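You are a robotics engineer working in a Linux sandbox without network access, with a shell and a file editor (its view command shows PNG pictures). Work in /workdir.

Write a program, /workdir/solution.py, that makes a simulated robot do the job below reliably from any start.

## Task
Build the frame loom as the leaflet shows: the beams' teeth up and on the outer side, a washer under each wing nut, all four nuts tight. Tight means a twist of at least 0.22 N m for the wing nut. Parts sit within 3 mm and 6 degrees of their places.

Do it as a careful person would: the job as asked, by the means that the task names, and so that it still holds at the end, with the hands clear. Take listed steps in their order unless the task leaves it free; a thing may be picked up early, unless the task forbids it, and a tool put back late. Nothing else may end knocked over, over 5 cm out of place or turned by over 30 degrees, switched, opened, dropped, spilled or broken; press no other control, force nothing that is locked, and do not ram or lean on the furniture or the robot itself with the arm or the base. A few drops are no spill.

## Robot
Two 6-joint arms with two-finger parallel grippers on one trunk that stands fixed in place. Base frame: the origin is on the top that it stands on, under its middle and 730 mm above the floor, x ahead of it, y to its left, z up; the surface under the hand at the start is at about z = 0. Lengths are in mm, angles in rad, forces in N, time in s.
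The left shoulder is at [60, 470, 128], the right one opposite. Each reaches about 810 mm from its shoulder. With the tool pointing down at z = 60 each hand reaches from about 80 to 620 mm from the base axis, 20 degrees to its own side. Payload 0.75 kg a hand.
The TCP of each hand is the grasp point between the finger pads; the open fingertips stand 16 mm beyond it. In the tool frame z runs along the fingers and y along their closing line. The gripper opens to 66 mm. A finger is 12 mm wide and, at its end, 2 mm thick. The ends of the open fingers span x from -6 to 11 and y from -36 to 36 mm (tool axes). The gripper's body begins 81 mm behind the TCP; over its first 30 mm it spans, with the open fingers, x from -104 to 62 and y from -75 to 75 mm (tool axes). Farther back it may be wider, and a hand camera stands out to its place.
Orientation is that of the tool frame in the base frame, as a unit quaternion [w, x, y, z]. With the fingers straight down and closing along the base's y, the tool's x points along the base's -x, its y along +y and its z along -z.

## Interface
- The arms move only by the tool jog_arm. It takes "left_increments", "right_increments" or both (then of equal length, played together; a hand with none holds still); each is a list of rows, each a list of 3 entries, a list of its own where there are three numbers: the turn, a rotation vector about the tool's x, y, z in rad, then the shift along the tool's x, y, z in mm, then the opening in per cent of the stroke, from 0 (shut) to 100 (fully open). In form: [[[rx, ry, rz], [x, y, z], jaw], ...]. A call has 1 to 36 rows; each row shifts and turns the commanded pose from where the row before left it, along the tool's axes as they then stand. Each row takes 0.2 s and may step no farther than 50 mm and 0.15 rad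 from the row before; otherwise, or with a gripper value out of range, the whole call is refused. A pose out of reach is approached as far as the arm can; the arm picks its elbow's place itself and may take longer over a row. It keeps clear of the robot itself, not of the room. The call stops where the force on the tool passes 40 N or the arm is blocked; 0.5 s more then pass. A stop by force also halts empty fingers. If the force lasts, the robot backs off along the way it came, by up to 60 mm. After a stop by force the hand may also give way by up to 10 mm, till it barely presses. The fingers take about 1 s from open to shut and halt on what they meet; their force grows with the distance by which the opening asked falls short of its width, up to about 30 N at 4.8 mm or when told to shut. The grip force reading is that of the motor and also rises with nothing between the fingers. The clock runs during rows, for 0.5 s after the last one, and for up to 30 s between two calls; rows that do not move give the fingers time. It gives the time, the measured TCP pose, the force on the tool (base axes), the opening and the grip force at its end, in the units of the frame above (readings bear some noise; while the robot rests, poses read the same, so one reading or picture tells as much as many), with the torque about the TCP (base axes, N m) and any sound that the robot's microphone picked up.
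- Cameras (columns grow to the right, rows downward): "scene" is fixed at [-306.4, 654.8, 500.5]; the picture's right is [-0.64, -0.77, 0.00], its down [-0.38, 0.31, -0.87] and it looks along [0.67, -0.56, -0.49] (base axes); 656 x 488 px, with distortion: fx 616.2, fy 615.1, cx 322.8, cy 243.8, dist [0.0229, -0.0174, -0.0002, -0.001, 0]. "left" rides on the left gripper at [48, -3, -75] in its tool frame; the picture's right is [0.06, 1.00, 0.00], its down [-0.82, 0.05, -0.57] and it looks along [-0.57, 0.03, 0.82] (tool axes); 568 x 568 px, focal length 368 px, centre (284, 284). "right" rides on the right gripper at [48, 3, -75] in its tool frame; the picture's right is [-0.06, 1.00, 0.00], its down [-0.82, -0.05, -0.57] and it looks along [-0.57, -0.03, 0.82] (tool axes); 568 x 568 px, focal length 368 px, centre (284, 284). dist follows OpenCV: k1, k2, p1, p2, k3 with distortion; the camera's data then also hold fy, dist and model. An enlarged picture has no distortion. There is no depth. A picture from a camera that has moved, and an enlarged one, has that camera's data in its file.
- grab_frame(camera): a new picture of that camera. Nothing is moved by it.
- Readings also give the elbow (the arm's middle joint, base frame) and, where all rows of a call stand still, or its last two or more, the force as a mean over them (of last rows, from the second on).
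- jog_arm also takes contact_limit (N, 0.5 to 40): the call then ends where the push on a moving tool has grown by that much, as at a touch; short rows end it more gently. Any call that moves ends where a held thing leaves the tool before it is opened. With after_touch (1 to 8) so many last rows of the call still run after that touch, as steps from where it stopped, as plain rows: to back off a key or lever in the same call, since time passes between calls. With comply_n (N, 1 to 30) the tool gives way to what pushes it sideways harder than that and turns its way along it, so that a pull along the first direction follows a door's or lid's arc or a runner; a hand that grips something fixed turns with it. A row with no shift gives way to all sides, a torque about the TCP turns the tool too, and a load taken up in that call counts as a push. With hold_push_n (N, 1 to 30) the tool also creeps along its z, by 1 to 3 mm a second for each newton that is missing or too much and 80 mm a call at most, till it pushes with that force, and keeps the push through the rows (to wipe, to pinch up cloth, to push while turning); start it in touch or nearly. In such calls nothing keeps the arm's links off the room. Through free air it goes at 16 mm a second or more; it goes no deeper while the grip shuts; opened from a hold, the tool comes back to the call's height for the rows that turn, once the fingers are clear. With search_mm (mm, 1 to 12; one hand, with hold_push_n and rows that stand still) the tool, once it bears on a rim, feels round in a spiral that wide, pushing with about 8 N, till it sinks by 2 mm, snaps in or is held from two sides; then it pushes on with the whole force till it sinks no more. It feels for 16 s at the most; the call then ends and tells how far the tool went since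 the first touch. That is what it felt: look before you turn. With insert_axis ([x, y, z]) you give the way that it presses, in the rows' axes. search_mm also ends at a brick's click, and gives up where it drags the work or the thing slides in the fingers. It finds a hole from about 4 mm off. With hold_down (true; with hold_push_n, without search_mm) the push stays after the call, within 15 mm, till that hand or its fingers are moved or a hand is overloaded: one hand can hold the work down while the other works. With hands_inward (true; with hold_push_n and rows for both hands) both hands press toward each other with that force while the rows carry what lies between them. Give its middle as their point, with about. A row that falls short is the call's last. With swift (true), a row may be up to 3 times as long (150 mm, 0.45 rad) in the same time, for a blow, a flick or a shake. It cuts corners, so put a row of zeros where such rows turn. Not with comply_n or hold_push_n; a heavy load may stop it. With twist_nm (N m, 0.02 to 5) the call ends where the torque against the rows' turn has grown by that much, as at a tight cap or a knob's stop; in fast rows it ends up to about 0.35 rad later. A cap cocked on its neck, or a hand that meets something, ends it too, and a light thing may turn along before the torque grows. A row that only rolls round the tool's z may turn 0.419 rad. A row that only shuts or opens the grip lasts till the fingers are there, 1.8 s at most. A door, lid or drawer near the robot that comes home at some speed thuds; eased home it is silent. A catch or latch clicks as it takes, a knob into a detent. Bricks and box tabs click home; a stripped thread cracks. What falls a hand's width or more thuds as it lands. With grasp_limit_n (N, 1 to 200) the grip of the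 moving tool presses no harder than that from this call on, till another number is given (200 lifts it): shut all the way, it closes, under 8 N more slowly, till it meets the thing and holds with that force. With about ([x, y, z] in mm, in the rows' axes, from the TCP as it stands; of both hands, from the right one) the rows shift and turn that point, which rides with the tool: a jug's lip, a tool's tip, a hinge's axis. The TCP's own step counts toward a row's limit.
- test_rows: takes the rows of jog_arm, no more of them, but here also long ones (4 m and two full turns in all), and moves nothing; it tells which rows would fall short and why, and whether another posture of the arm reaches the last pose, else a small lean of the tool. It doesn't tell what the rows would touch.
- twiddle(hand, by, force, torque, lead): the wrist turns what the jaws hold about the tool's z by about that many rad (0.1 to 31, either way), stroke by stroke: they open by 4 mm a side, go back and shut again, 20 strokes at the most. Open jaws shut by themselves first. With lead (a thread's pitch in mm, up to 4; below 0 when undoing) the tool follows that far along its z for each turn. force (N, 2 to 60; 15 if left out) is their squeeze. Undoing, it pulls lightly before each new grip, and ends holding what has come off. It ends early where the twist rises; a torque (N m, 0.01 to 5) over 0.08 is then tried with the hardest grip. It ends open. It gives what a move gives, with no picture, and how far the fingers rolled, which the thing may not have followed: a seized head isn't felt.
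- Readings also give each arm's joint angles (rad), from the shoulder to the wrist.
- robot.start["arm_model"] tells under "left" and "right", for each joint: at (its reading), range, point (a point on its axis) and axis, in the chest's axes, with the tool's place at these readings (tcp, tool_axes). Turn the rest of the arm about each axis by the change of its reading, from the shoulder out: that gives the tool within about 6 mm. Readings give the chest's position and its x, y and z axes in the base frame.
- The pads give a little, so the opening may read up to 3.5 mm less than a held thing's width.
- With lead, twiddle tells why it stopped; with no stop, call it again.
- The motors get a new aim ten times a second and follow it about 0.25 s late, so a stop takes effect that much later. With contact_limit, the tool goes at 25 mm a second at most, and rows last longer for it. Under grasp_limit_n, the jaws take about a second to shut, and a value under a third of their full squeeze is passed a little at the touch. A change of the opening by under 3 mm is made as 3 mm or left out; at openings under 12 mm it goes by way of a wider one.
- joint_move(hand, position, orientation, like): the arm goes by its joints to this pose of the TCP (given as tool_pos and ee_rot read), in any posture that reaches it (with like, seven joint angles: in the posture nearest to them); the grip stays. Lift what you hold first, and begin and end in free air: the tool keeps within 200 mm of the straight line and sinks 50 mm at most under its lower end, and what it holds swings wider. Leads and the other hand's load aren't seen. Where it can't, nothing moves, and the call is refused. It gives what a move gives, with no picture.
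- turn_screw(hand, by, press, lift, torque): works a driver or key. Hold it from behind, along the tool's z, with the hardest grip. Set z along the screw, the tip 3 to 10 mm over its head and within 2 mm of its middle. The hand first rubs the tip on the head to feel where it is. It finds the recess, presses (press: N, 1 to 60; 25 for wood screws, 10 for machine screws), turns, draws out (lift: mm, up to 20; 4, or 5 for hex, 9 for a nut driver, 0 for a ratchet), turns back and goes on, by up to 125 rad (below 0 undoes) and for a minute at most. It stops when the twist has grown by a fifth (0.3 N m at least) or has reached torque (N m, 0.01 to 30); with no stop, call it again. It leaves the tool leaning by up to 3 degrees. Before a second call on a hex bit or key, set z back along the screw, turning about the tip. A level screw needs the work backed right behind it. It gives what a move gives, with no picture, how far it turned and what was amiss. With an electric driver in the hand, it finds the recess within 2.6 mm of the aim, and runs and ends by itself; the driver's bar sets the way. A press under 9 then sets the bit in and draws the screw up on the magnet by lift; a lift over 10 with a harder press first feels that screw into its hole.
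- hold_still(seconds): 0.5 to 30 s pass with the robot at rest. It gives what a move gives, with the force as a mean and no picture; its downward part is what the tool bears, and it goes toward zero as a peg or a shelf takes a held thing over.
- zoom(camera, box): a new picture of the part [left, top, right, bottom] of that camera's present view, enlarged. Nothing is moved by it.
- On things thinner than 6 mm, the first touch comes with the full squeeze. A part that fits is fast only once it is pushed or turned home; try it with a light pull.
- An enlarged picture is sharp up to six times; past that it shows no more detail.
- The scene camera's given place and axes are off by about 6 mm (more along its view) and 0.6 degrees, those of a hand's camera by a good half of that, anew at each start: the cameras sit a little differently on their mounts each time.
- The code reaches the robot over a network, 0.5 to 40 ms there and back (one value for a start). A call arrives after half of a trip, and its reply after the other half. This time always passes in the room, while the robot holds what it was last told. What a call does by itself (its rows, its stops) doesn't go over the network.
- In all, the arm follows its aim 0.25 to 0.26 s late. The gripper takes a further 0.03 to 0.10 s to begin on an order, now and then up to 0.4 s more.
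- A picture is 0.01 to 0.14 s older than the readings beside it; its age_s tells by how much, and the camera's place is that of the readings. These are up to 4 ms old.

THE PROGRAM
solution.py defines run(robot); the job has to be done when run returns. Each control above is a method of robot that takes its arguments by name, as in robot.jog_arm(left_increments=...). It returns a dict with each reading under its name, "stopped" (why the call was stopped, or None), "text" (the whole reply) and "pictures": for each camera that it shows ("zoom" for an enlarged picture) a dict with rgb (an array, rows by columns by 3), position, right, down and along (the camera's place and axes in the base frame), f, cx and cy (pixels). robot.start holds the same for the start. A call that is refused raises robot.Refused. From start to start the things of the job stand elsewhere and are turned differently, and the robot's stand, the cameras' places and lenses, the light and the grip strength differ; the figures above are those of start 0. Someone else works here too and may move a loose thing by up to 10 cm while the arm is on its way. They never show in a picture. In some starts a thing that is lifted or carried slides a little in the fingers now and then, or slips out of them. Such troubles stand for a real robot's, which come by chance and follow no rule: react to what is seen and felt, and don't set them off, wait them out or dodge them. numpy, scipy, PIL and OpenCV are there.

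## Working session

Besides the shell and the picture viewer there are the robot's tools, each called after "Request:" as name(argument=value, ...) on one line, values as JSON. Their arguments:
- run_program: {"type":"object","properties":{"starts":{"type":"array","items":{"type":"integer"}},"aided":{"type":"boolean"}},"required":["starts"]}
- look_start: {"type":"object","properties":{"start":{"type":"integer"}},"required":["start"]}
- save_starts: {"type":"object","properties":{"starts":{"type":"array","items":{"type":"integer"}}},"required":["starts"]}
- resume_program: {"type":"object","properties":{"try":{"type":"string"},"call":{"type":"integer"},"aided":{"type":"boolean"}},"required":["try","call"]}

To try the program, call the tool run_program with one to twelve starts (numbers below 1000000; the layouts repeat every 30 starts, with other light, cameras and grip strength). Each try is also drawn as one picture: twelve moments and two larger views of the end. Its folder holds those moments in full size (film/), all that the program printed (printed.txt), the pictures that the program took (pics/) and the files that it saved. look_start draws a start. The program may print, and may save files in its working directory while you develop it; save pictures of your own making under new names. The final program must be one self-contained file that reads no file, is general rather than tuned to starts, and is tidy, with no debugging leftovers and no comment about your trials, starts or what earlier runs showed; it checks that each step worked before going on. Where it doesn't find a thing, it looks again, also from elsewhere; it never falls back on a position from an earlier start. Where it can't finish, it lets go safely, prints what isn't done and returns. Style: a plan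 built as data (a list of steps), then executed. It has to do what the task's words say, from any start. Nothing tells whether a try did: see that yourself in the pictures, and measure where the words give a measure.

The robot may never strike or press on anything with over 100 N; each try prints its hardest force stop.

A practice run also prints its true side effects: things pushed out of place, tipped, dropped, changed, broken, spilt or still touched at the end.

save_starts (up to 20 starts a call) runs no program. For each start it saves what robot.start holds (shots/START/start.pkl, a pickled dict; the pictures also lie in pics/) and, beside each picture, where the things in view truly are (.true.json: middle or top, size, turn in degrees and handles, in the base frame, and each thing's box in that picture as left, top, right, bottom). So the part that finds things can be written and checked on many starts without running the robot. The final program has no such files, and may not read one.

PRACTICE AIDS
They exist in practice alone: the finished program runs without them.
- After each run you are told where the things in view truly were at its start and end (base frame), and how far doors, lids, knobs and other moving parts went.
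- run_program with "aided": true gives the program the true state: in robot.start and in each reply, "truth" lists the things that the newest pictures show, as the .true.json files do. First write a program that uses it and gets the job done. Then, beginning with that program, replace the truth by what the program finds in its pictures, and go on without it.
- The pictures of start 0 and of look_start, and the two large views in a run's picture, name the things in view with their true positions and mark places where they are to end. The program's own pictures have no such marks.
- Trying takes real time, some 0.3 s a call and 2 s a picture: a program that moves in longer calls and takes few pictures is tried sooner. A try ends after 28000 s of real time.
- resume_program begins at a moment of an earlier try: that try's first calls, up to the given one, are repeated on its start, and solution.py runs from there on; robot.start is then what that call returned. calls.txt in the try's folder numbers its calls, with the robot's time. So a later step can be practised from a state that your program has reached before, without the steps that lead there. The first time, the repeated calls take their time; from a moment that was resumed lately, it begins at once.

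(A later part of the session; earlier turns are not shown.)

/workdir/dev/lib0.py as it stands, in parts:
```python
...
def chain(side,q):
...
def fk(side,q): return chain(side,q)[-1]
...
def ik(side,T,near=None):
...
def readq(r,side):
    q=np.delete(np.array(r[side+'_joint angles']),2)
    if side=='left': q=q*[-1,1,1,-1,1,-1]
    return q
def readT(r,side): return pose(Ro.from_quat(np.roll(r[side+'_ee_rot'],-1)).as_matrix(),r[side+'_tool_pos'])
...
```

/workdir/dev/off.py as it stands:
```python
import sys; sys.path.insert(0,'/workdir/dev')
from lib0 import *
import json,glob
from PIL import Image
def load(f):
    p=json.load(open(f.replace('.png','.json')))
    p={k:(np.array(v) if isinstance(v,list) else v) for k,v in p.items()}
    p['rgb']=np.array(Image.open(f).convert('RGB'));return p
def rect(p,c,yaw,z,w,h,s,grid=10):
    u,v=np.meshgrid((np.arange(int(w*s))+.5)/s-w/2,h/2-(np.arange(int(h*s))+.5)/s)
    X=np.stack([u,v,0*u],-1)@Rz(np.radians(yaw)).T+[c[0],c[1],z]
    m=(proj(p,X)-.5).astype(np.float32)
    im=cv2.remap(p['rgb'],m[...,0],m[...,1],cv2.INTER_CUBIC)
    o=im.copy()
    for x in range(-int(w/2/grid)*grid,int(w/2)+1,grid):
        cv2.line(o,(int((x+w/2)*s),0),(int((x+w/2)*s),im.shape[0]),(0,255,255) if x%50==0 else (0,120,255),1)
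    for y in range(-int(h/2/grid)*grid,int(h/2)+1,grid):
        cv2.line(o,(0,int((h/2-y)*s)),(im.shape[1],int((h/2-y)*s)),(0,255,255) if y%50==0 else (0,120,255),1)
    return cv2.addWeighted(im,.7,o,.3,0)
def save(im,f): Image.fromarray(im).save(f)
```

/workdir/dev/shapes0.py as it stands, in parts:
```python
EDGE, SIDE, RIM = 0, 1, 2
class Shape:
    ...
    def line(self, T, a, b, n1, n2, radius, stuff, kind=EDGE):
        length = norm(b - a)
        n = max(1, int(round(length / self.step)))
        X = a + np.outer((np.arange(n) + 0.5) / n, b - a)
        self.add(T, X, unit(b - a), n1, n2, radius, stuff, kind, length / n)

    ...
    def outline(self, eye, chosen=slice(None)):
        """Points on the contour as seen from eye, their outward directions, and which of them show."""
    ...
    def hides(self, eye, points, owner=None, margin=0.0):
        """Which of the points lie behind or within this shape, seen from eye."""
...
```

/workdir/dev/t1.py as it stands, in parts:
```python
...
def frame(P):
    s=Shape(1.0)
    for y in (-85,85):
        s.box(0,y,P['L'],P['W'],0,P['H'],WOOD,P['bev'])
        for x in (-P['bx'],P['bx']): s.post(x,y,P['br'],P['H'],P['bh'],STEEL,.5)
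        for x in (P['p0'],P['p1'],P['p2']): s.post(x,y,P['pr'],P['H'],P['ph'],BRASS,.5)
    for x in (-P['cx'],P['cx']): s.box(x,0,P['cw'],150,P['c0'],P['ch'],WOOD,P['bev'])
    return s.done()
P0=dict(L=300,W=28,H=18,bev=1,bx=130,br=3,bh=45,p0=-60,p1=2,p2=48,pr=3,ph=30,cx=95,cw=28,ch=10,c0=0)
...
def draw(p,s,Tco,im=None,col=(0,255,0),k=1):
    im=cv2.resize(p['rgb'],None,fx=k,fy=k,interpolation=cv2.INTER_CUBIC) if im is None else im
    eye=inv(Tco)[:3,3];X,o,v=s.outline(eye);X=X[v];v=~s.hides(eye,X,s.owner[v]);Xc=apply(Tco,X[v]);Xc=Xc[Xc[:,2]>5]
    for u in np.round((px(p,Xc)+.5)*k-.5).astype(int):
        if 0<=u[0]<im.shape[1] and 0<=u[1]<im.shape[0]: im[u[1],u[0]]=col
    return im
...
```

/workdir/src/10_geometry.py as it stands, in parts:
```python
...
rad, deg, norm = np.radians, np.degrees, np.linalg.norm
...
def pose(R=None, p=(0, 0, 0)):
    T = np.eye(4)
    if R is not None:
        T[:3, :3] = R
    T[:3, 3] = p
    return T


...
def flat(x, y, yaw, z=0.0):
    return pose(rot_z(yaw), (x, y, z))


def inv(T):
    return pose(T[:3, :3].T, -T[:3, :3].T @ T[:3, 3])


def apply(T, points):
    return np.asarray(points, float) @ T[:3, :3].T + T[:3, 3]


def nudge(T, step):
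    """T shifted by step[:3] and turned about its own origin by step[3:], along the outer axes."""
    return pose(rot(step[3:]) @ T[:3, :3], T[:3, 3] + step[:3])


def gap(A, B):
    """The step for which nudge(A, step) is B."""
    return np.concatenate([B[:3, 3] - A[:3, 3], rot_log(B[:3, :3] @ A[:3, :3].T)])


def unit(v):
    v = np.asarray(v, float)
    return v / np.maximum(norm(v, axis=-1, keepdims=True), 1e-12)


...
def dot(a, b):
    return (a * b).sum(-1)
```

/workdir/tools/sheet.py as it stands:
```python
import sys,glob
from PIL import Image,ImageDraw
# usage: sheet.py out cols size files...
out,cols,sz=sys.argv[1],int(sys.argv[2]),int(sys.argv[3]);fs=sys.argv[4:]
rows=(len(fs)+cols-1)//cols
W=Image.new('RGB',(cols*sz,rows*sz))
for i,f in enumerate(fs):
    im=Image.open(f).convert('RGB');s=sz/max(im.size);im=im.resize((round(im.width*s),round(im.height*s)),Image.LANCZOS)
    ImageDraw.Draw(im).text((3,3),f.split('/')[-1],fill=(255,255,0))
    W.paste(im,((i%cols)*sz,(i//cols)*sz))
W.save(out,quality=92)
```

View /workdir/tmp/a.jpg

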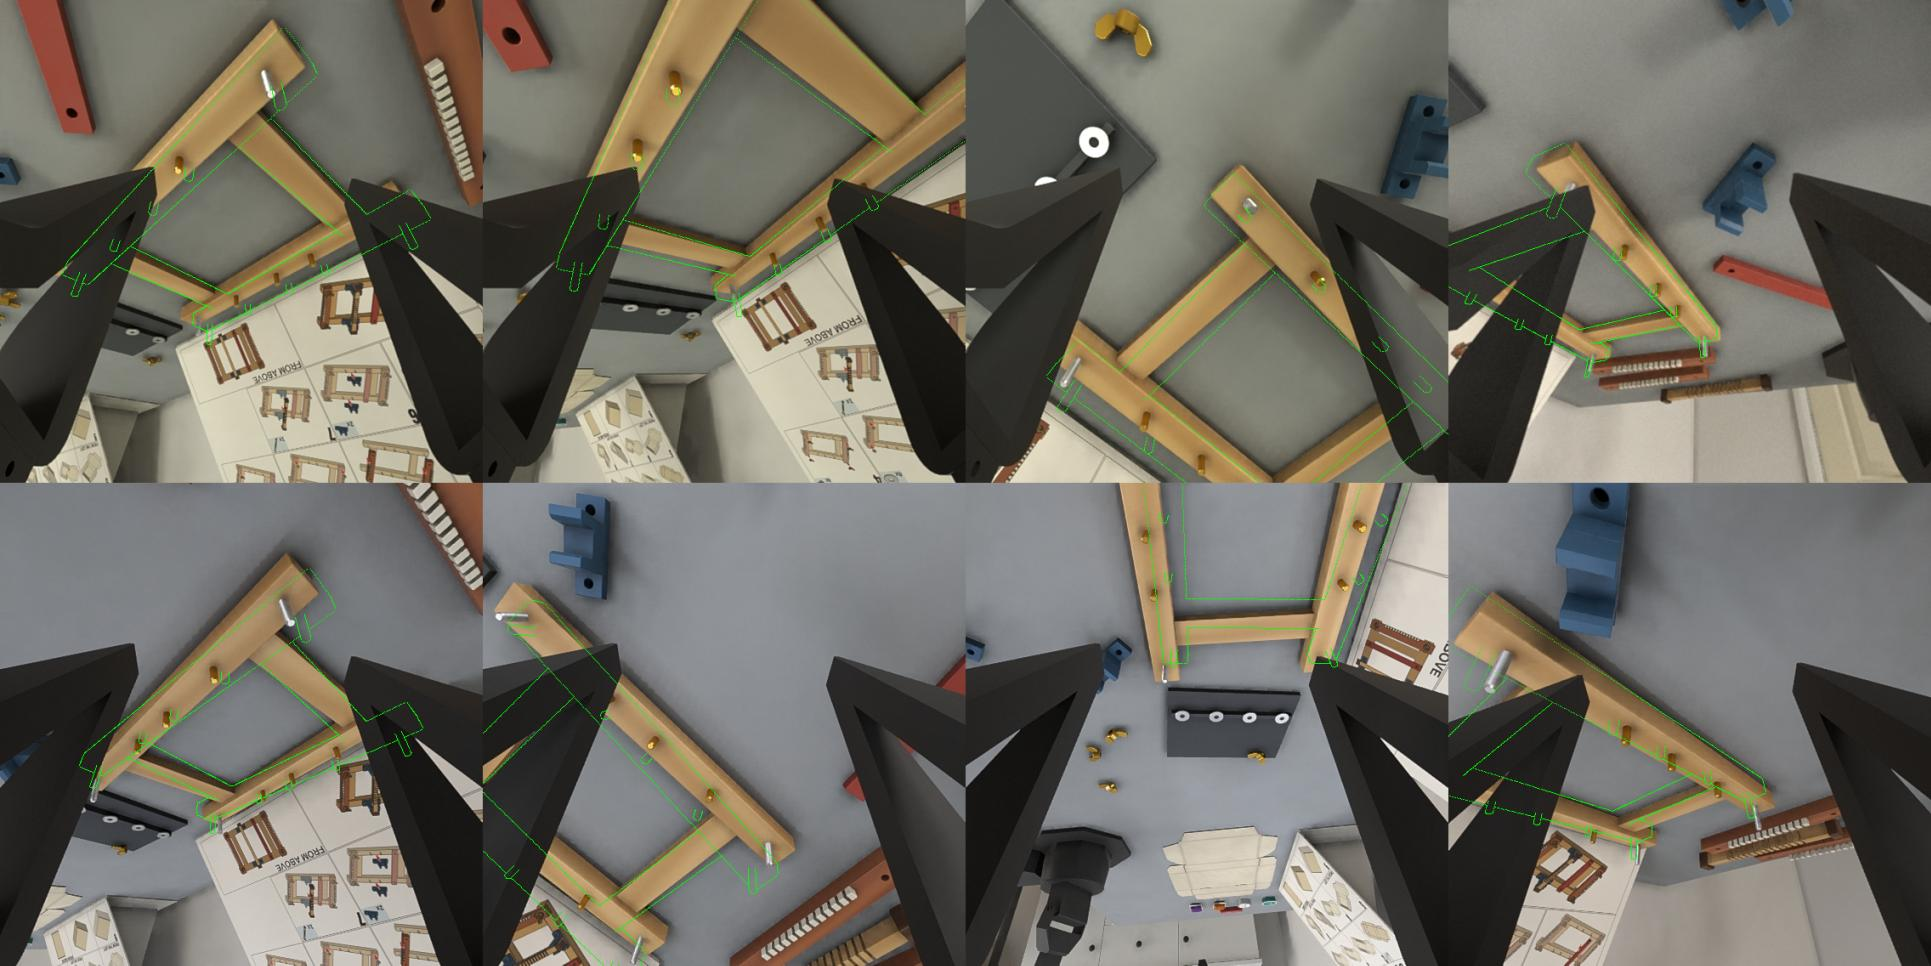

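```bash
cd /workdir; cat > dev/t2.py <<'E'
import sys; sys.path.insert(0,'/workdir/dev')
from off import *
def chroma(rgb):
    L=np.log(cv2.GaussianBlur(rgb.astype(np.float32),(0,0),1)+6)
    u=L[...,0]-L[...,1];v=L[...,2]-L[...,1];l=L.mean(-1)
    m=(np.hypot(u,v)<.25)&(l>np.log(60));m[300:]=False
    u0,v0,l0=np.median(u[m]),np.median(v[m]),np.median(l[m])
    return u-u0,v-v0,l-l0,(u0,v0,np.exp(l0))
A=np.full((700,700,3),255,np.uint8);B=A.copy();rng=np.random.default_rng(0)
W=[]
for f in sorted(glob.glob('shots/*/pics/000_*t.png'))+sorted(glob.glob('runs/00[67]*/pics/*t.png'))[::4]:
    p=load(f);u,v,l,w=chroma(p['rgb']);W.append(w)
    g=np.hypot(cv2.Sobel(u,-1,1,0),cv2.Sobel(u,-1,0,1))+np.hypot(cv2.Sobel(v,-1,1,0),cv2.Sobel(v,-1,0,1))+.3*np.hypot(cv2.Sobel(l,-1,1,0),cv2.Sobel(l,-1,0,1))
    m=g<.25;m[250:]=False
    i,j=np.nonzero(m)
    k=rng.random(len(i))<np.where(np.hypot(u,v)[i,j]>.15,.1,.02);i,j=i[k],j[k]
    X=np.clip((u[i,j]*300+250).astype(int),0,699);Y=np.clip((200-v[i,j]*300).astype(int),0,699)
    A[Y,X]=p['rgb'][i,j]
    Y=np.clip((200-l[i,j]*200).astype(int),0,699);X=np.clip(((u-v)[i,j]*250+250).astype(int),0,699)
    B[Y,X]=p['rgb'][i,j]
for t in np.arange(-2,2,.2):
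    c=(255,0,0) if abs(t)<.01 else (200,200,255)
    cv2.line(A,(int(t*300+250),0),(int(t*300+250),699),c);cv2.line(A,(0,int(200-t*300)),(699,int(200-t*300)),c)
    cv2.line(B,(int(t*250+250),0),(int(t*250+250),699),c);cv2.line(B,(0,int(200-t*200)),(699,int(200-t*200)),c)
save(np.hstack([A,B]),'tmp/a.png');W=np.array(W);print(W.min(0),W.max(0))
E
python3 dev/t2.py; python3 tools/sheet.py tmp/b.jpg 4 480 $(ls runs/007_start20/pics/*.png | tail -6) $(ls runs/007_start20/pics/*zoom.png | head -2)
```

```text
[-0.11 -0.1  77.5 ] [  0.09   0.13 170.13]
```

View /workdir/tmp/a.png

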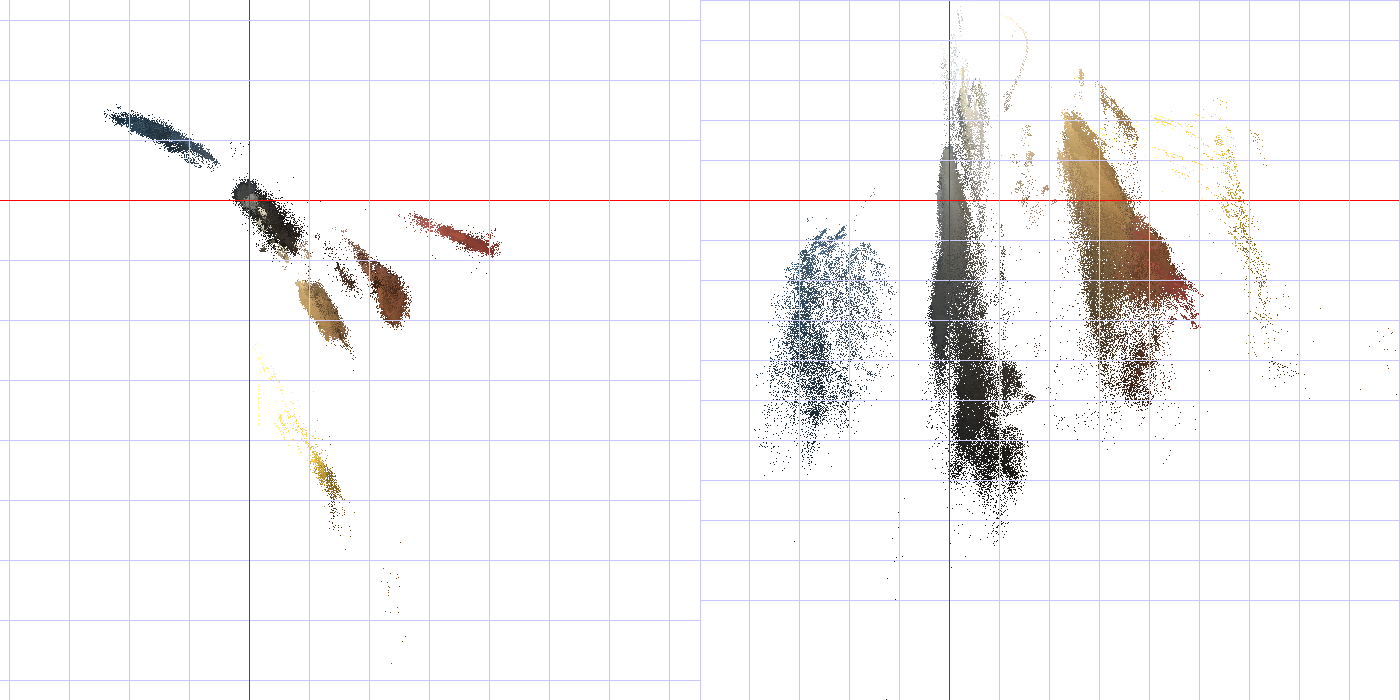

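View /workdir/tmp/b.jpg

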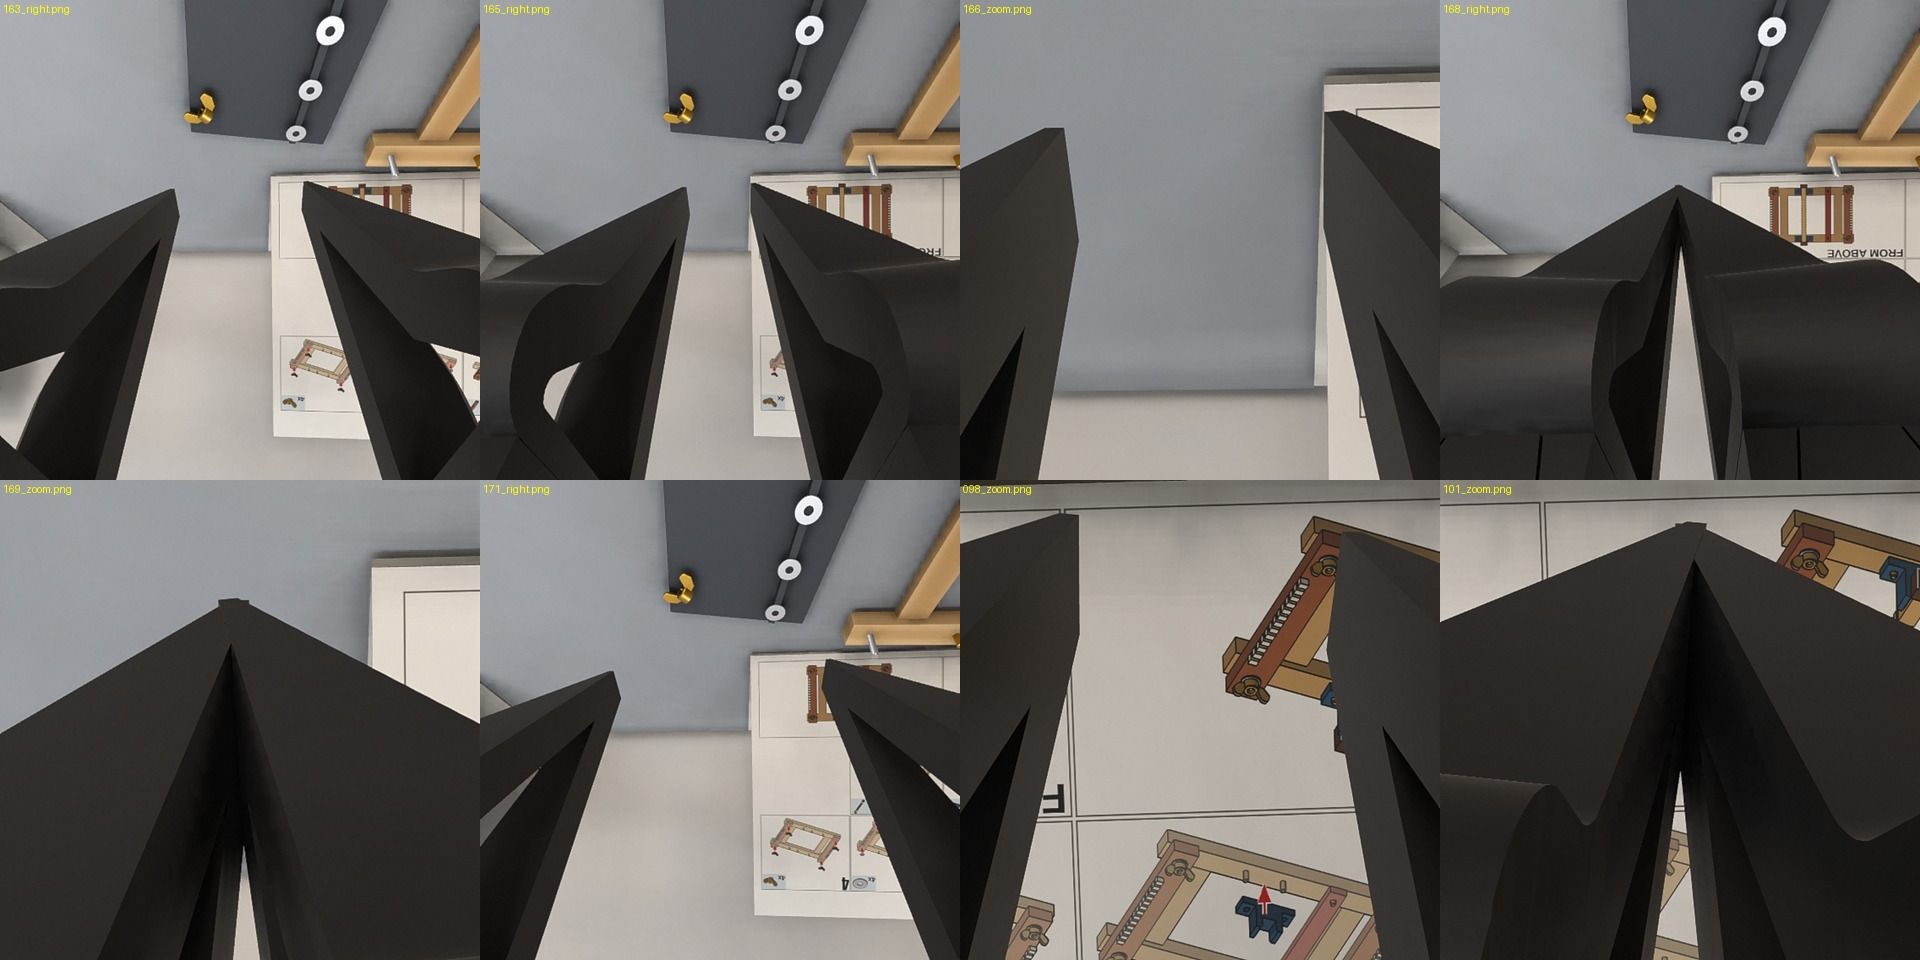

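```bash
cd /workdir; cat > dev/vis0.py <<'E'
WOOD, STEEL, BRASS, BEAM, TOOTH, RED, BLUE, CAP, HOLE, DARK, SLATE, PAPER = range(12)
# hue range (degrees), saturation range and log brightness range, all against the table's grey
STUFFS = {WOOD: ((-68, -46), (0.26, 0.72), (-9, 9)), BRASS: ((-100, -67), (0.45, 9), (-9, 9)),
          BEAM: ((-45, -22), (0.30, 0.9), (-9, 9)), RED: ((-20, 0), (0.40, 9), (-9, 9)),
          BLUE: ((118, 168), (0.13, 9), (-9, 9)), CAP: ((-50, -22), (0.22, 0.6), (-9, -0.2)),
          STEEL: (None, (-9, 0.22), (-0.45, 9)), TOOTH: (None, (-9, 0.27), (-0.35, 9)),
          DARK: (None, (-9, 0.3), (-9, -0.5)), SLATE: (None, (-9, 0.12), (-9, -0.2)),
          PAPER: (None, (-9, 0.22), (0.1, 9)), HOLE: (None, (-9, 9), (-9, 9))}

def within(x, span, soft):
    return np.clip(np.minimum(x - span[0], span[1] - x) / soft + 0.5, 0, 1)

class View:
    def __init__(self, picture, T=None, grey=None):
        self.rgb = picture['rgb']
        self.f, self.c = float(picture['f']), np.array([picture['cx'], picture['cy']]) - 0.5
        self.read = pose(np.array([picture['right'], picture['down'], picture['along']]).T, picture['position'])
        u,_,v=np.linalg.svd(self.read[:3,:3]);self.read[:3,:3]=u@v
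        self.T = self.read if T is None else T
        self.size = np.array(self.rgb.shape[1::-1])
        self.grey = self.table_grey() if grey is None else grey
        self.blurred = {}
        self.blocked = None

    def table_grey(self):
        L = np.log(self.rgb[:300:4, ::4].reshape(-1, 3) + 6.0)
        tint = L[:, [0, 2]] - L[:, [1]]
        plain = (norm(tint, axis=1) < 0.25) & (L.mean(1) > np.log(60))
        u, v = np.median(tint[plain], 0)
        return np.array([u, 0, v]) - (u + v) / 3 + np.median(L[plain].mean(1))

    def smooth(self, sigma):
        if sigma not in self.blurred:
            self.blurred[sigma] = cv2.GaussianBlur(self.rgb.astype(np.float32), (0, 0), sigma)
        return self.blurred[sigma]

    def pixels(self, points):
        local = (points - self.T[:3, 3]) @ self.T[:3, :3]
        return local[..., :2] / np.maximum(local[..., 2:], 1e-3) * self.f + self.c, local[..., 2]

    def rays(self, pixels):
        xy = (np.asarray(pixels, float) - self.c) / self.f
        return np.concatenate([xy, np.ones_like(xy[..., :1])], -1) @ self.T[:3, :3].T

    def colours(self, rgb):
        L = np.log(rgb + 6) - self.grey.astype(np.float32)
        u, v = L[..., 0] - L[..., 1], L[..., 2] - L[..., 1]
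        return deg(np.arctan2(v, u)), np.hypot(u, v), L.mean(-1)

def like(colours, stuff):
    hue, saturation, light = colours
    hues, saturations, lights = STUFFS[stuff]
    score = within(saturation, saturations, 0.1) * within(light, lights, 0.2)
    return score if hues is None else score * within(hue, hues, 6)

def find_edges(view, shape, T, reach, blockers=(), spacing=4.0):
    """Looks along the normals of the shape's contour for the edges in the picture."""
    eye = apply(inv(T), view.T[:3, 3])
    X, out, shows = shape.outline(eye)
    W = apply(T, X)
    at, depth = view.pixels(W)
    along = view.pixels(W + 0.1 * shape.t @ T[:3, :3].T)[0] - at
    dense = np.where((shape.stuff == HOLE) | (shape.kind == SIDE), 2.0, 1.0)
    keep = (shows & (depth > 15) & (at > 3).all(1) & (at < view.size - 4).all(1)
            & (shape.lot < norm(along, axis=1) * 10 * shape.length * dense / spacing))
    k = np.nonzero(keep)[0]
    k = k[~shape.hides(eye, X[k] + 0.3 * out[k], shape.owner[k], -0.1)]
    for other, place, margin in blockers:
        k = k[~other.hides(apply(inv(place), view.T[:3, 3]), apply(inv(place), W[k]), None, margin)]
    if view.blocked is not None:
        k = k[~view.blocked[at[k, 1].round().astype(int), at[k, 0].round().astype(int)]]
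    if len(k) == 0:
        return None
    W, at, stuff, along = W[k], at[k], shape.stuff[k], unit(along[k])
    normal = along[:, ::-1] * [1, -1]
    normal *= np.sign(dot(normal, view.pixels(W + 0.1 * out[k] @ T[:3, :3].T)[0] - at))[:, None]
    pitch = 1.0 if reach < 16 else 2.0
    n = int(np.ceil(reach / pitch)) + 3
    steps = np.arange(-n, n + 1) * pitch
    line = at[:, None] + steps[None, :, None] * normal[:, None]
    image = view.smooth(0.7 * pitch)
    profile = sum(cv2.remap(image, (line + s * along[:, None]).astype(np.float32), None, cv2.INTER_LINEAR,
                            borderMode=cv2.BORDER_REPLICATE) for s in (-1.3, 0, 1.3)) / 3
    colours = view.colours(profile)
    change = (profile[:, 2:] - profile[:, :-2]) / np.exp(view.grey).astype(np.float32)
    light = change.mean(-1)
    slope = np.sqrt(dot(change, change) - 2.6 * light ** 2)
    inside = np.zeros(profile.shape[:2])
    for s in np.unique(stuff):
        inside[stuff == s] = like([c[stuff == s] for c in colours], s)
    peak = (slope[:, 2:-2] >= slope[:, 1:-3]) & (slope[:, 2:-2] > slope[:, 3:-1])
    strength = slope[:, 2:-2]
    coloured = np.array([STUFFS[s][0] is not None for s in range(len(STUFFS))])[stuff, None]
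    score = (peak * strength ** 2 / (strength ** 2 + 0.07 ** 2) * np.maximum(inside[:, 1:-5], inside[:, :-6])
             * (1 - 0.9 * coloured * np.minimum(inside[:, 5:-1], inside[:, 6:])))
    score *= (stuff != HOLE)[:, None] | (light[:, 2:-2] < 0)
    best = (score * (0.3 + strength) * np.exp(-0.5 * (steps[3:-3] / reach) ** 2 * 2)).argmax(1)
    rows = np.arange(len(k))
    a, b, c = (slope[rows, best + j] for j in (1, 2, 3))
    offset = steps[best + 3] + pitch * np.clip(0.5 * (a - c) / np.minimum(a - 2 * b + c, -1e-9), -0.5, 0.5)
    weight = np.where(score[rows, best] > 0.2, score[rows, best], 0)
    return dict(k=k, X=X[k], normal=normal, found=at + offset[:, None] * normal, weight=weight, view=view, stuff=stuff)

def misses(edges, T):
    """Pixel misses along the normals, and their slopes against a nudge of T."""
    view, normal = edges['view'], edges['normal']
    W = apply(T, edges['X'])
    at, depth = view.pixels(W)
    slope = np.c_[normal, -dot(normal, at - view.c) / view.f] * (view.f / depth)[:, None] @ view.T[:3, :3].T
    return dot(edges['found'] - at, normal), np.hstack([slope, np.cross(W - T[:3, 3], slope)])

def fit(shape, guess, spread, views, reaches, blockers=(), start=None):
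    prior = np.linalg.inv(spread)
    T = guess if start is None else start
    for reach in reaches:
        found = [e for e in (find_edges(v, shape, T, reach, blockers) for v in views) if e]
        if not found: return None
        weight = np.concatenate([e['weight'] for e in found])
        for scale in reach * np.array([0.6, 0.4, 0.25, 0.18]):
            miss, J = map(np.concatenate, zip(*[misses(e, T) for e in found]))
            w = weight / (1 + (miss / scale) ** 2) ** 2 / max(1.0, 0.3 * reach) ** 2
            H = J.T * w @ J
            T = nudge(T, np.linalg.solve(H + prior, J.T * w @ miss + prior @ gap(T, guess)))
    good = (weight > 0) & (abs(miss) < 1.2)
    return dict(T=T, H=H, share=good.mean(), count=good.sum(), rms=np.sqrt((miss[good] ** 2).mean()), edges=found)
def spread_about(T, centre, mm, degrees):
    A = np.eye(6); r = T[:3, 3] - centre
    A[:3, 3:] = np.array([np.cross(e, r) for e in np.eye(3)]).T
    return A @ np.diag(np.r_[np.ones(3) * mm, np.ones(3) * rad(degrees)] ** 2) @ A.T
def finger_mask(v):
    d=like(v.colours(v.smooth(1.4)),DARK)>.5; d[:185]=False
    return cv2.dilate(cv2.morphologyEx(d.astype(np.uint8),cv2.MORPH_OPEN,np.ones((7,7))),np.ones((9,9)))>0
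E
cat > dev/t3.py <<'E'
exec(open('/workdir/dev/t1.py').read().split("if __name__")[0])
exec(open('/workdir/dev/vis0.py').read())
s=frame(P0);ims=[];out={}
for run,F in (('007_start3',(382,146,91)),('007_start10',(396,110,-88)),('007_start20',(416,133,-92))):
    log=pickle.load(open(f'runs/{run}/log.pkl','rb'));out[run]=[]
    TF=flat(F[0],F[1],rad(F[2]));t0=time.time()
    for i,L in enumerate(log):
        if L['kind']!='grab' or L['last'][L['h']+'_opening']<64: continue
        fs=[f for f in sorted(glob.glob(f'runs/{run}/pics/*_{L["h"]}.png')) if np.allclose(json.load(open(f[:-3]+'json'))['position'],L['r']['pics'][L['h']]['position'],atol=.01)]
        p=load(fs[0]);v=View(p);v.blocked=finger_mask(v)
        r=fit(s,TF,spread_about(TF,v.T[:3,3],8,3),[v],[40,40,24,15,8,4,3,3])
        Tc=TF@inv(r['T'])@v.T
        out[run].append(dict(L=L,f=fs[0],Tc=Tc,read=v.read,share=r['share'],H=r['H'],T=r['T'],TF=TF,rms=r['rms']))
        if len(out[run])%15==1: ims.append(draw(p,s,inv(v.T)@r['T']))
    print(run,(time.time()-t0)/len(out[run]),np.array([o['share'] for o in out[run]]),np.median([o['rms'] for o in out[run]]))
pickle.dump(out,open('tmp/cal.pkl','wb'))
save(np.hstack(ims[:3]),'tmp/a.jpg')
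E
python3 dev/t3.py
```

```text
007_start3 0.06903919205069542 [0.87 0.97 0.89 0.92 0.91 0.93 0.82 0.97 0.8  0.88 0.89 0.88 0.87 0.95 0.86 0.92 0.93 0.94 0.93 0.91 0.88 0.88 0.91 0.89 0.83 0.84 0.85 0.93 0.92 0.9  0.78
 0.89 0.84 0.76 0.86 0.86 0.86 0.9  0.86 0.86 0.89 0.86 0.92 0.92 0.9  0.84 0.75 0.91 0.85 0.86 0.84 0.96 0.77 0.91 0.92 0.94 0.93 0.87 0.88 0.86 0.92 0.91
 0.92 0.83] 0.3492696049732348
007_start10 0.06776786595582962 [0.89 0.92 0.82 0.95 0.94 0.94 0.9  0.96 0.92 0.88 0.88 0.87 0.85 0.86 0.92 0.84 0.8  0.82 0.9  0.9  0.85 0.92 0.92 0.96 0.92 0.88 0.85 0.89 0.88 0.88 0.82
 0.96 0.86 0.94 0.95 0.92 0.82 0.92 0.96 0.87 0.93 0.9  0.87 0.91 0.9  0.83 0.85 0.9  0.89 0.9  0.9  0.89 0.92 0.86 0.87 0.86 0.86 0.87 0.93 0.84 0.88 0.93
 0.87 0.95] 0.3412868572634876
007_start20 0.07173549011349678 [0.87 0.95 0.89 0.93 0.92 0.93 0.87 0.95 0.84 0.9  0.9  0.9  0.89 0.88 0.9  0.89 0.89 0.89 0.97 0.91 0.89 0.95 0.95 0.95 0.86 0.85 0.94 0.95 0.95 0.95 0.98
 0.93 0.89 0.93 0.91 0.93 0.89 0.87 0.97 0.84 0.89 0.86 0.88 0.87 0.87 0.77 0.94 0.89 0.89 0.88 0.89 0.91 0.78 0.91 0.8  0.8  0.83 0.93 0.89 0.87 0.92 0.93
 0.92 0.93] 0.32975122258867295
```

View /workdir/tmp/a.jpg

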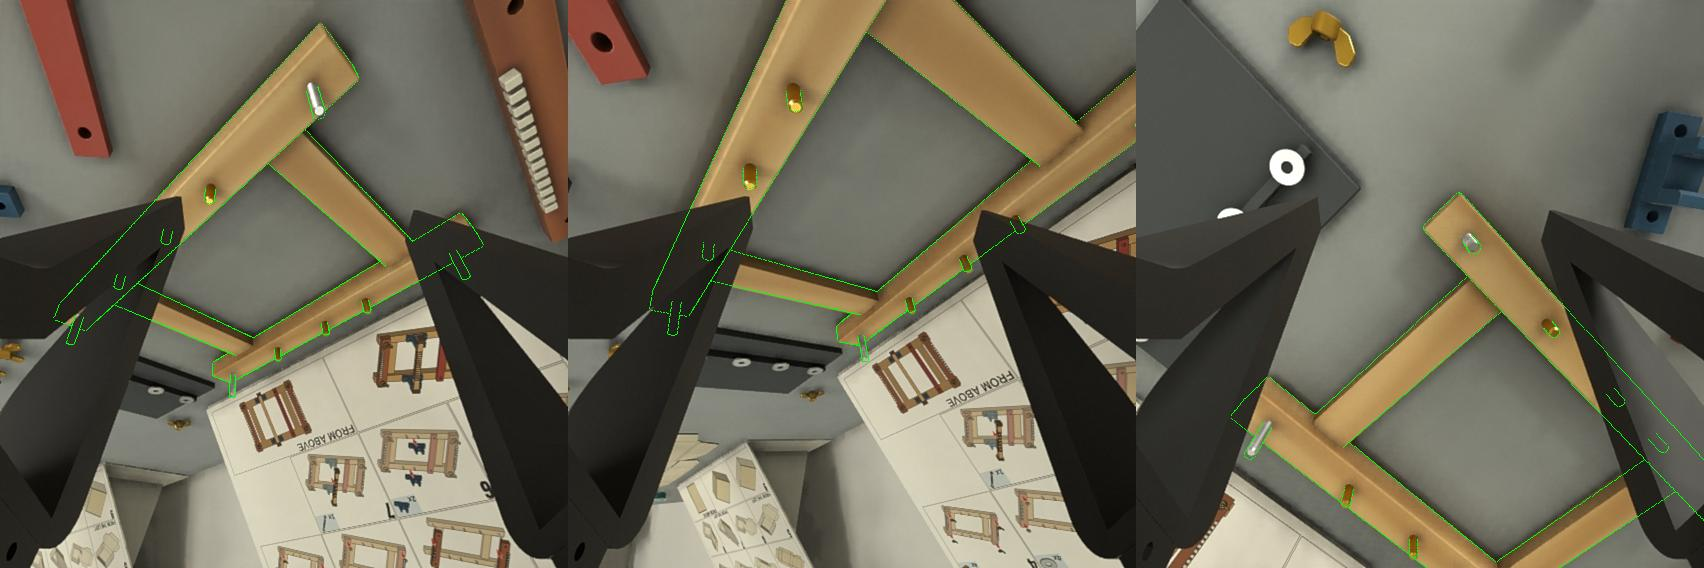

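```bash
cd /workdir; cat > dev/refine.py <<'E'
def refine(make,P,free,items,rounds=4,reaches=(4,3),sig=3.0):
    """items: list of dict(views=[..],T=..,spread=..,guess=..,blockers=..)"""
    P=dict(P);P00=dict(P)
    for it in range(rounds):
        s=make(P);ds={}
        for k in free:
            for e in (1e-4,-1e-4):
                ds[k]=(make({**P,k:P[k]+e}),e)
                if len(ds[k][0].X)==len(s.X): break
        A=np.zeros((len(free),)*2);b=np.zeros(len(free));R=[]
        for o in items:
            r=fit(s,o['guess'],o['spread'],o['views'],reaches,o.get('blockers',()),start=o['T'])
            if r is None: continue
            o['T']=T=r['T'];o['r']=r;R.append((r['rms'],r['share']))
            M=[];J=[];K=[];W=[]
            for e in r['edges']:
                m,j=misses(e,T);eye=apply(inv(T),e['view'].T[:3,3])
                K.append(np.array([(m-misses({**e,'X':ds[k][0].outline(eye,e['k'])[0]},T)[0])/ds[k][1] for k in free]).T)
                M.append(m);J.append(j);W.append(e['weight']/(1+(m/(reaches[-1]*.3))**2)**2)
            M,J,K,W=map(np.concatenate,(M,J,K,W));pr=np.linalg.inv(o['spread'])
            Hi=np.linalg.inv(J.T*W@J+pr);KJ=K.T*W@J
            A+=K.T*W@K-KJ@Hi@KJ.T;b+=K.T*W@M-KJ@Hi@(J.T*W@M+pr@gap(T,o['guess']))
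        d=np.linalg.solve(A+np.eye(len(free))/sig**2,b+np.array([P00[k]-P[k] for k in free])/sig**2)
        for k,x in zip(free,d): P[k]+=x
        print('rms,share',np.mean(R,0).round(3),' '.join(f'{k}={P[k]:.2f}' for k in free))
    return P
E
cat > dev/t4.py <<'E'
exec(open('/workdir/dev/t1.py').read().split("if __name__")[0])
exec(open('/workdir/dev/vis0.py').read());exec(open('/workdir/dev/refine.py').read())
out=pickle.load(open('tmp/cal.pkl','rb'))
for run in out:
    items=[]
    for o in out[run]:
        v=View(load(o['f']));v.blocked=finger_mask(v);v.blurred={}
        items.append(dict(views=[v],T=o['T'],guess=o['TF'],spread=spread_about(o['TF'],v.T[:3,3],8,3),o=o))
    P=refine(frame,P0,[k for k in P0 if k not in('L',)],items,3)
    for i in items:
        o=i['o'];o['T']=i['T'];o['H']=i['r']['H'];o['Tc']=o['TF']@inv(o['T'])@o['read']
pickle.dump(out,open('tmp/cal2.pkl','wb'))
E
python3 dev/t4.py
```

```text
rms,share [0.35 0.88] W=28.01 H=17.90 bev=0.88 bx=130.09 br=2.94 bh=43.85 p0=-60.02 p1=2.02 p2=48.06 pr=2.80 ph=30.83 cx=95.04 cw=27.71 ch=11.24 c0=-0.36
rms,share [0.24 0.9 ] W=28.04 H=18.07 bev=1.04 bx=130.11 br=2.91 bh=42.63 p0=-60.01 p1=2.04 p2=48.08 pr=2.75 ph=31.31 cx=95.03 cw=27.74 ch=11.57 c0=-0.33
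rms,share [0.23 0.91] W=28.05 H=18.08 bev=1.05 bx=130.12 br=2.90 bh=42.40 p0=-60.00 p1=2.04 p2=48.08 pr=2.74 ph=31.45 cx=95.03 cw=27.75 ch=11.61 c0=-0.31
rms,share [0.34 0.89] W=27.88 H=18.00 bev=0.99 bx=130.13 br=2.89 bh=44.14 p0=-60.03 p1=2.00 p2=48.03 pr=2.90 ph=30.57 cx=95.10 cw=27.71 ch=11.24 c0=-0.53
rms,share [0.23 0.91] W=27.87 H=18.18 bev=1.15 bx=130.16 br=2.84 bh=43.08 p0=-60.03 p1=2.00 p2=48.03 pr=2.88 ph=31.05 cx=95.09 cw=27.76 ch=11.48 c0=-0.51
rms,share [0.22 0.92] W=27.87 H=18.22 bev=1.19 bx=130.18 br=2.81 bh=42.74 p0=-60.03 p1=2.00 p2=48.04 pr=2.87 ph=31.26 cx=95.09 cw=27.77 ch=11.52 c0=-0.52
rms,share [0.33 0.9 ] W=27.96 H=18.01 bev=1.03 bx=130.07 br=2.88 bh=43.99 p0=-60.04 p1=2.01 p2=48.01 pr=2.85 ph=30.59 cx=95.02 cw=27.80 ch=11.25 c0=-0.44
rms,share [0.22 0.92] W=27.98 H=18.13 bev=1.16 bx=130.08 br=2.84 bh=43.17 p0=-60.04 p1=2.00 p2=48.00 pr=2.81 ph=30.97 cx=95.02 cw=27.86 ch=11.43 c0=-0.42
rms,share [0.22 0.93] W=27.98 H=18.18 bev=1.20 bx=130.09 br=2.82 bh=42.83 p0=-60.04 p1=1.99 p2=48.00 pr=2.80 ph=31.16 cx=95.01 cw=27.88 ch=11.49 c0=-0.40
```

```bash
cd /workdir; cat > dev/t5.py <<'E'
import sys; sys.path.insert(0,'/workdir/dev')
import lib0 as B
from lib0 import chain,fk,ik,readq,readT,jac
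import pickle
from scipy.optimize import least_squares
exec(open('/workdir/src/10_geometry.py').read())
np.set_printoptions(precision=2,suppress=True,linewidth=170)
out=pickle.load(open('tmp/cal2.pkl','rb'))
# link masses (kg) and centres in link frames
M=[(1,0.79,(10,0,200)),(2,0.32,(0,0,105)),(3,0.41,(0,0,52)),(4,0.115,(0,0,45)),(5,0.62,(-5,0,20))]
def grav(h,q):
    F=chain(h,q);t=np.zeros(6)
    for j,ax in enumerate((2,1,1,2,1,2)):
        for i,m,c in M:
            if i>=j: t[j]+=F[j][:3,ax]@np.cross((apply(F[i],c)-F[j][:3,3])/1000,[0,0,-9.81*m])
    return t
for run in out:
  for h in ('left','right'):
    D=[o for o in out[run] if o['L']['h']==h]
    for o in D:
        r=o['L']['last'];Tr=readT(r,h);o['mount']=inv(Tr)@o['read']
    mt=np.mean([o['mount'] for o in D],0);u,_,v=np.linalg.svd(mt[:3,:3]);mt[:3,:3]=u@v
    print(run,h,'mount',mt[:3,3],'sd',np.std([gap(mt,o['mount']) for o in D],0)*[1,1,1,57,57,57])
    prev=None
    for o in D:
        o['q']=ik(h,o['read']@inv(mt),readq(o['L']['last'],h));o['g']=grav(h,o['q']);o['qc']=ik(h,o['L']['cmd'][h],o['q'])
        o['dir']=np.zeros(6) if prev is None else np.clip((o['q']-prev)/.01,-1,1);prev=o['q']
    def res(x,use):
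        R=[]
        for o in D:
            q=o['q']+x[:6]+use[0]*x[6:12]*o['g']+use[1]*x[12:18]*o['dir']+use[2]*x[27:33]*np.tanh(o['g']/.05)
            T=nudge(np.eye(4),np.r_[x[18:20],0,0,0,x[20]])@fk(h,q)@mt@nudge(np.eye(4),x[21:27])
            R.append(gap(T,o['Tc'])*[1,1,1,250,250,250])
        return np.array(R)
    pr=np.r_[[.05]*6,[.05]*6,[.02]*6,10,10,.02,[4]*3,[.006]*3,[.02]*6]
    print('   raw rms',np.sqrt((res(np.zeros(33),(0,0,0))**2).mean(0)))
    for use in ((0,0,0),(1,0,0),(1,1,0),(1,1,1)):
        s=least_squares(lambda x:np.r_[res(x,use).ravel()/.4,x/pr],np.zeros(33),x_scale=pr,loss='soft_l1')
        x=s.x;print('  ',use,'rms',np.sqrt((res(x,use)**2).mean(0)))
    print('     off',deg(x[:6]),'comp',deg(x[6:12]),'dir',deg(x[12:18]),'play',deg(x[27:33]),'\n     base',x[18:20],deg(x[20]),'mount',x[21:24],deg(x[24:27]))
    G=np.array([o['g'] for o in D]);print('     g range',G.min(0),G.max(0))
E
python3 dev/t5.py
```

```text
007_start3 left mount [ 48.51  -3.13 -74.55] sd [0.27 0.57 0.26 0.05 0.04 0.05]
   raw rms [ 5.5   9.41  4.91 10.72 16.02 11.42]
   (0, 0, 0) rms [0.55 0.36 0.59 0.61 0.59 0.24]
   (1, 0, 0) rms [0.54 0.36 0.53 0.48 0.52 0.28]
   (1, 1, 0) rms [0.53 0.36 0.53 0.47 0.52 0.28]
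   (1, 1, 1) rms [0.55 0.37 0.53 0.42 0.47 0.28]
     off [-1.33 -0.1   0.17  4.24 -0.53 -4.79] comp [-0.    0.02 -0.05  0.04  0.54  0.12] dir [-0.01 -0.    0.03  0.01  0.02 -0.01] play [ 0.   -0.02  0.03  0.14 -0.01  0.39] 
     base [-0.76 -2.93] -0.15211655519656664 mount [-4.28  1.97 -5.96] [0.07 0.18 0.1 ]
     g range [ 0.    1.67  3.19 -0.32 -0.19 -0.01] [0.   7.68 3.66 0.29 0.31 0.  ]
007_start3 right mount [ 48.01   2.93 -74.61] sd [0.17 0.18 0.18 0.06 0.04 0.04]
   raw rms [1.25 1.42 0.75 6.08 8.42 1.69]
   (0, 0, 0) rms [0.32 0.31 0.47 0.27 0.48 0.13]
   (1, 0, 0) rms [0.31 0.31 0.41 0.25 0.34 0.17]
   (1, 1, 0) rms [0.32 0.32 0.39 0.24 0.33 0.17]
   (1, 1, 1) rms [0.29 0.32 0.39 0.22 0.31 0.18]
     off [ 0.54 -0.44  0.16 -2.45  0.28  1.01] comp [-0.    0.05  0.04  0.19  0.51  0.2 ] dir [-0.01 -0.01 -0.   -0.    0.02 -0.  ] play [ 0.   -0.07  0.03  0.08 -0.02  0.74] 
     base [0.47 2.93] 0.17780291277013732 mount [-0.15 -1.32 -1.8 ] [-0.17  0.03  0.04]
     g range [ 0.    5.15  3.29 -0.19 -0.19 -0.  ] [0.   8.02 3.72 0.32 0.28 0.  ]
007_start10 left mount [ 48.38  -3.66 -74.52] sd [0.88 0.5  0.28 0.04 0.05 0.05]
   raw rms [ 1.88  3.52  4.53  5.04 11.02 12.26]
   (0, 0, 0) rms [0.48 0.34 1.36 0.86 0.31 0.36]
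   (1, 0, 0) rms [0.47 0.36 1.35 0.69 0.37 0.32]
   (1, 1, 0) rms [0.46 0.37 1.34 0.68 0.37 0.32]
   (1, 1, 1) rms [0.45 0.36 1.35 0.61 0.4  0.3 ]
     off [-1.24 -0.21  0.43  2.61 -1.17  0.93] comp [ 0.    0.   -0.15 -0.16  1.11  0.02] dir [ 0.   -0.03 -0.01  0.01 -0.02 -0.  ] play [-0.   -0.03  0.07  0.15 -0.13  0.05] 
     base [0.14 2.07] -0.1698221965183133 mount [-3.82 -2.74  4.2 ] [ 0.17 -0.03  0.01]
     g range [ 0.    1.67  3.22 -0.32 -0.15 -0.01] [0.   6.84 3.66 0.25 0.23 0.01]
007_start10 right mount [ 48.07   2.92 -74.7 ] sd [0.12 0.19 0.13 0.05 0.04 0.04]
   raw rms [ 5.67 12.65  6.11  4.24 10.43 14.78]
   (0, 0, 0) rms [0.41 0.41 0.96 0.33 0.43 0.18]
   (1, 0, 0) rms [0.41 0.42 0.95 0.31 0.43 0.19]
   (1, 1, 0) rms [0.39 0.43 0.94 0.31 0.43 0.18]
   (1, 1, 1) rms [0.41 0.45 0.94 0.28 0.38 0.19]
     off [ 0.78  0.63 -0.26 -2.48 -0.2   4.05] comp [ 0.   -0.01 -0.05  0.56  0.02  0.01] dir [ 0.01  0.03  0.03 -0.02  0.02 -0.  ] play [-0.    0.1  -0.04 -0.09  0.02  0.04] 
     base [-3.86  3.26] -0.23201588886586097 mount [2.39 3.71 6.97] [ 0.06 -0.11 -0.05]
     g range [ 0.    4.91  3.29 -0.19 -0.21 -0.  ] [0.   8.09 3.72 0.32 0.22 0.  ]
007_start20 left mount [ 48.47  -2.59 -74.62] sd [0.51 0.68 0.19 0.07 0.04 0.04]
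   raw rms [ 4.48  5.49  5.18 15.79 14.57 13.42]
   (0, 0, 0) rms [0.41 0.26 0.47 0.22 0.33 0.26]
   (1, 0, 0) rms [0.37 0.28 0.47 0.22 0.32 0.24]
   (1, 1, 0) rms [0.38 0.28 0.45 0.23 0.31 0.24]
   (1, 1, 1) rms [0.38 0.27 0.45 0.24 0.29 0.23]
     off [-1.1   0.22 -0.31  4.75  0.06  1.25] comp [ 0.    0.    0.16  0.18  0.24 -0.15] dir [-0.01 -0.02  0.    0.    0.01 -0.01] play [-0.    0.04 -0.05 -0.03 -0.03 -0.52] 
     base [-0.89 -5.54] -0.1370275004707976 mount [-0.81  1.88  2.81] [-0.38  0.15  0.13]
     g range [ 0.    0.38  3.26 -0.32 -0.14 -0.01] [0.   7.34 3.72 0.26 0.23 0.  ]
007_start20 right mount [ 48.01   2.98 -74.61] sd [0.17 0.17 0.13 0.05 0.06 0.03]
   raw rms [ 3.87  2.76  5.34 11.49  5.8   2.3 ]
   (0, 0, 0) rms [0.4  0.31 0.53 0.16 0.48 0.19]
   (1, 0, 0) rms [0.45 0.28 0.51 0.18 0.36 0.22]
   (1, 1, 0) rms [0.45 0.29 0.5  0.18 0.35 0.22]
   (1, 1, 1) rms [0.49 0.29 0.5  0.18 0.3  0.23]
     off [ 0.44 -0.06 -0.03 -2.32  1.49  0.74] comp [-0.    0.02  0.07  0.95 -0.15  0.04] dir [-0.01  0.    0.01  0.    0.   -0.01] play [ 0.   -0.01 -0.01 -0.07  0.05  0.13] 
     base [ 3.99 -0.31] 0.5069078563942975 mount [ 0.1  -3.33  2.13] [ 0.05 -0.13 -0.08]
     g range [ 0.    4.31  3.29 -0.19 -0.2  -0.  ] [0.   8.05 3.74 0.32 0.31 0.  ]
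```

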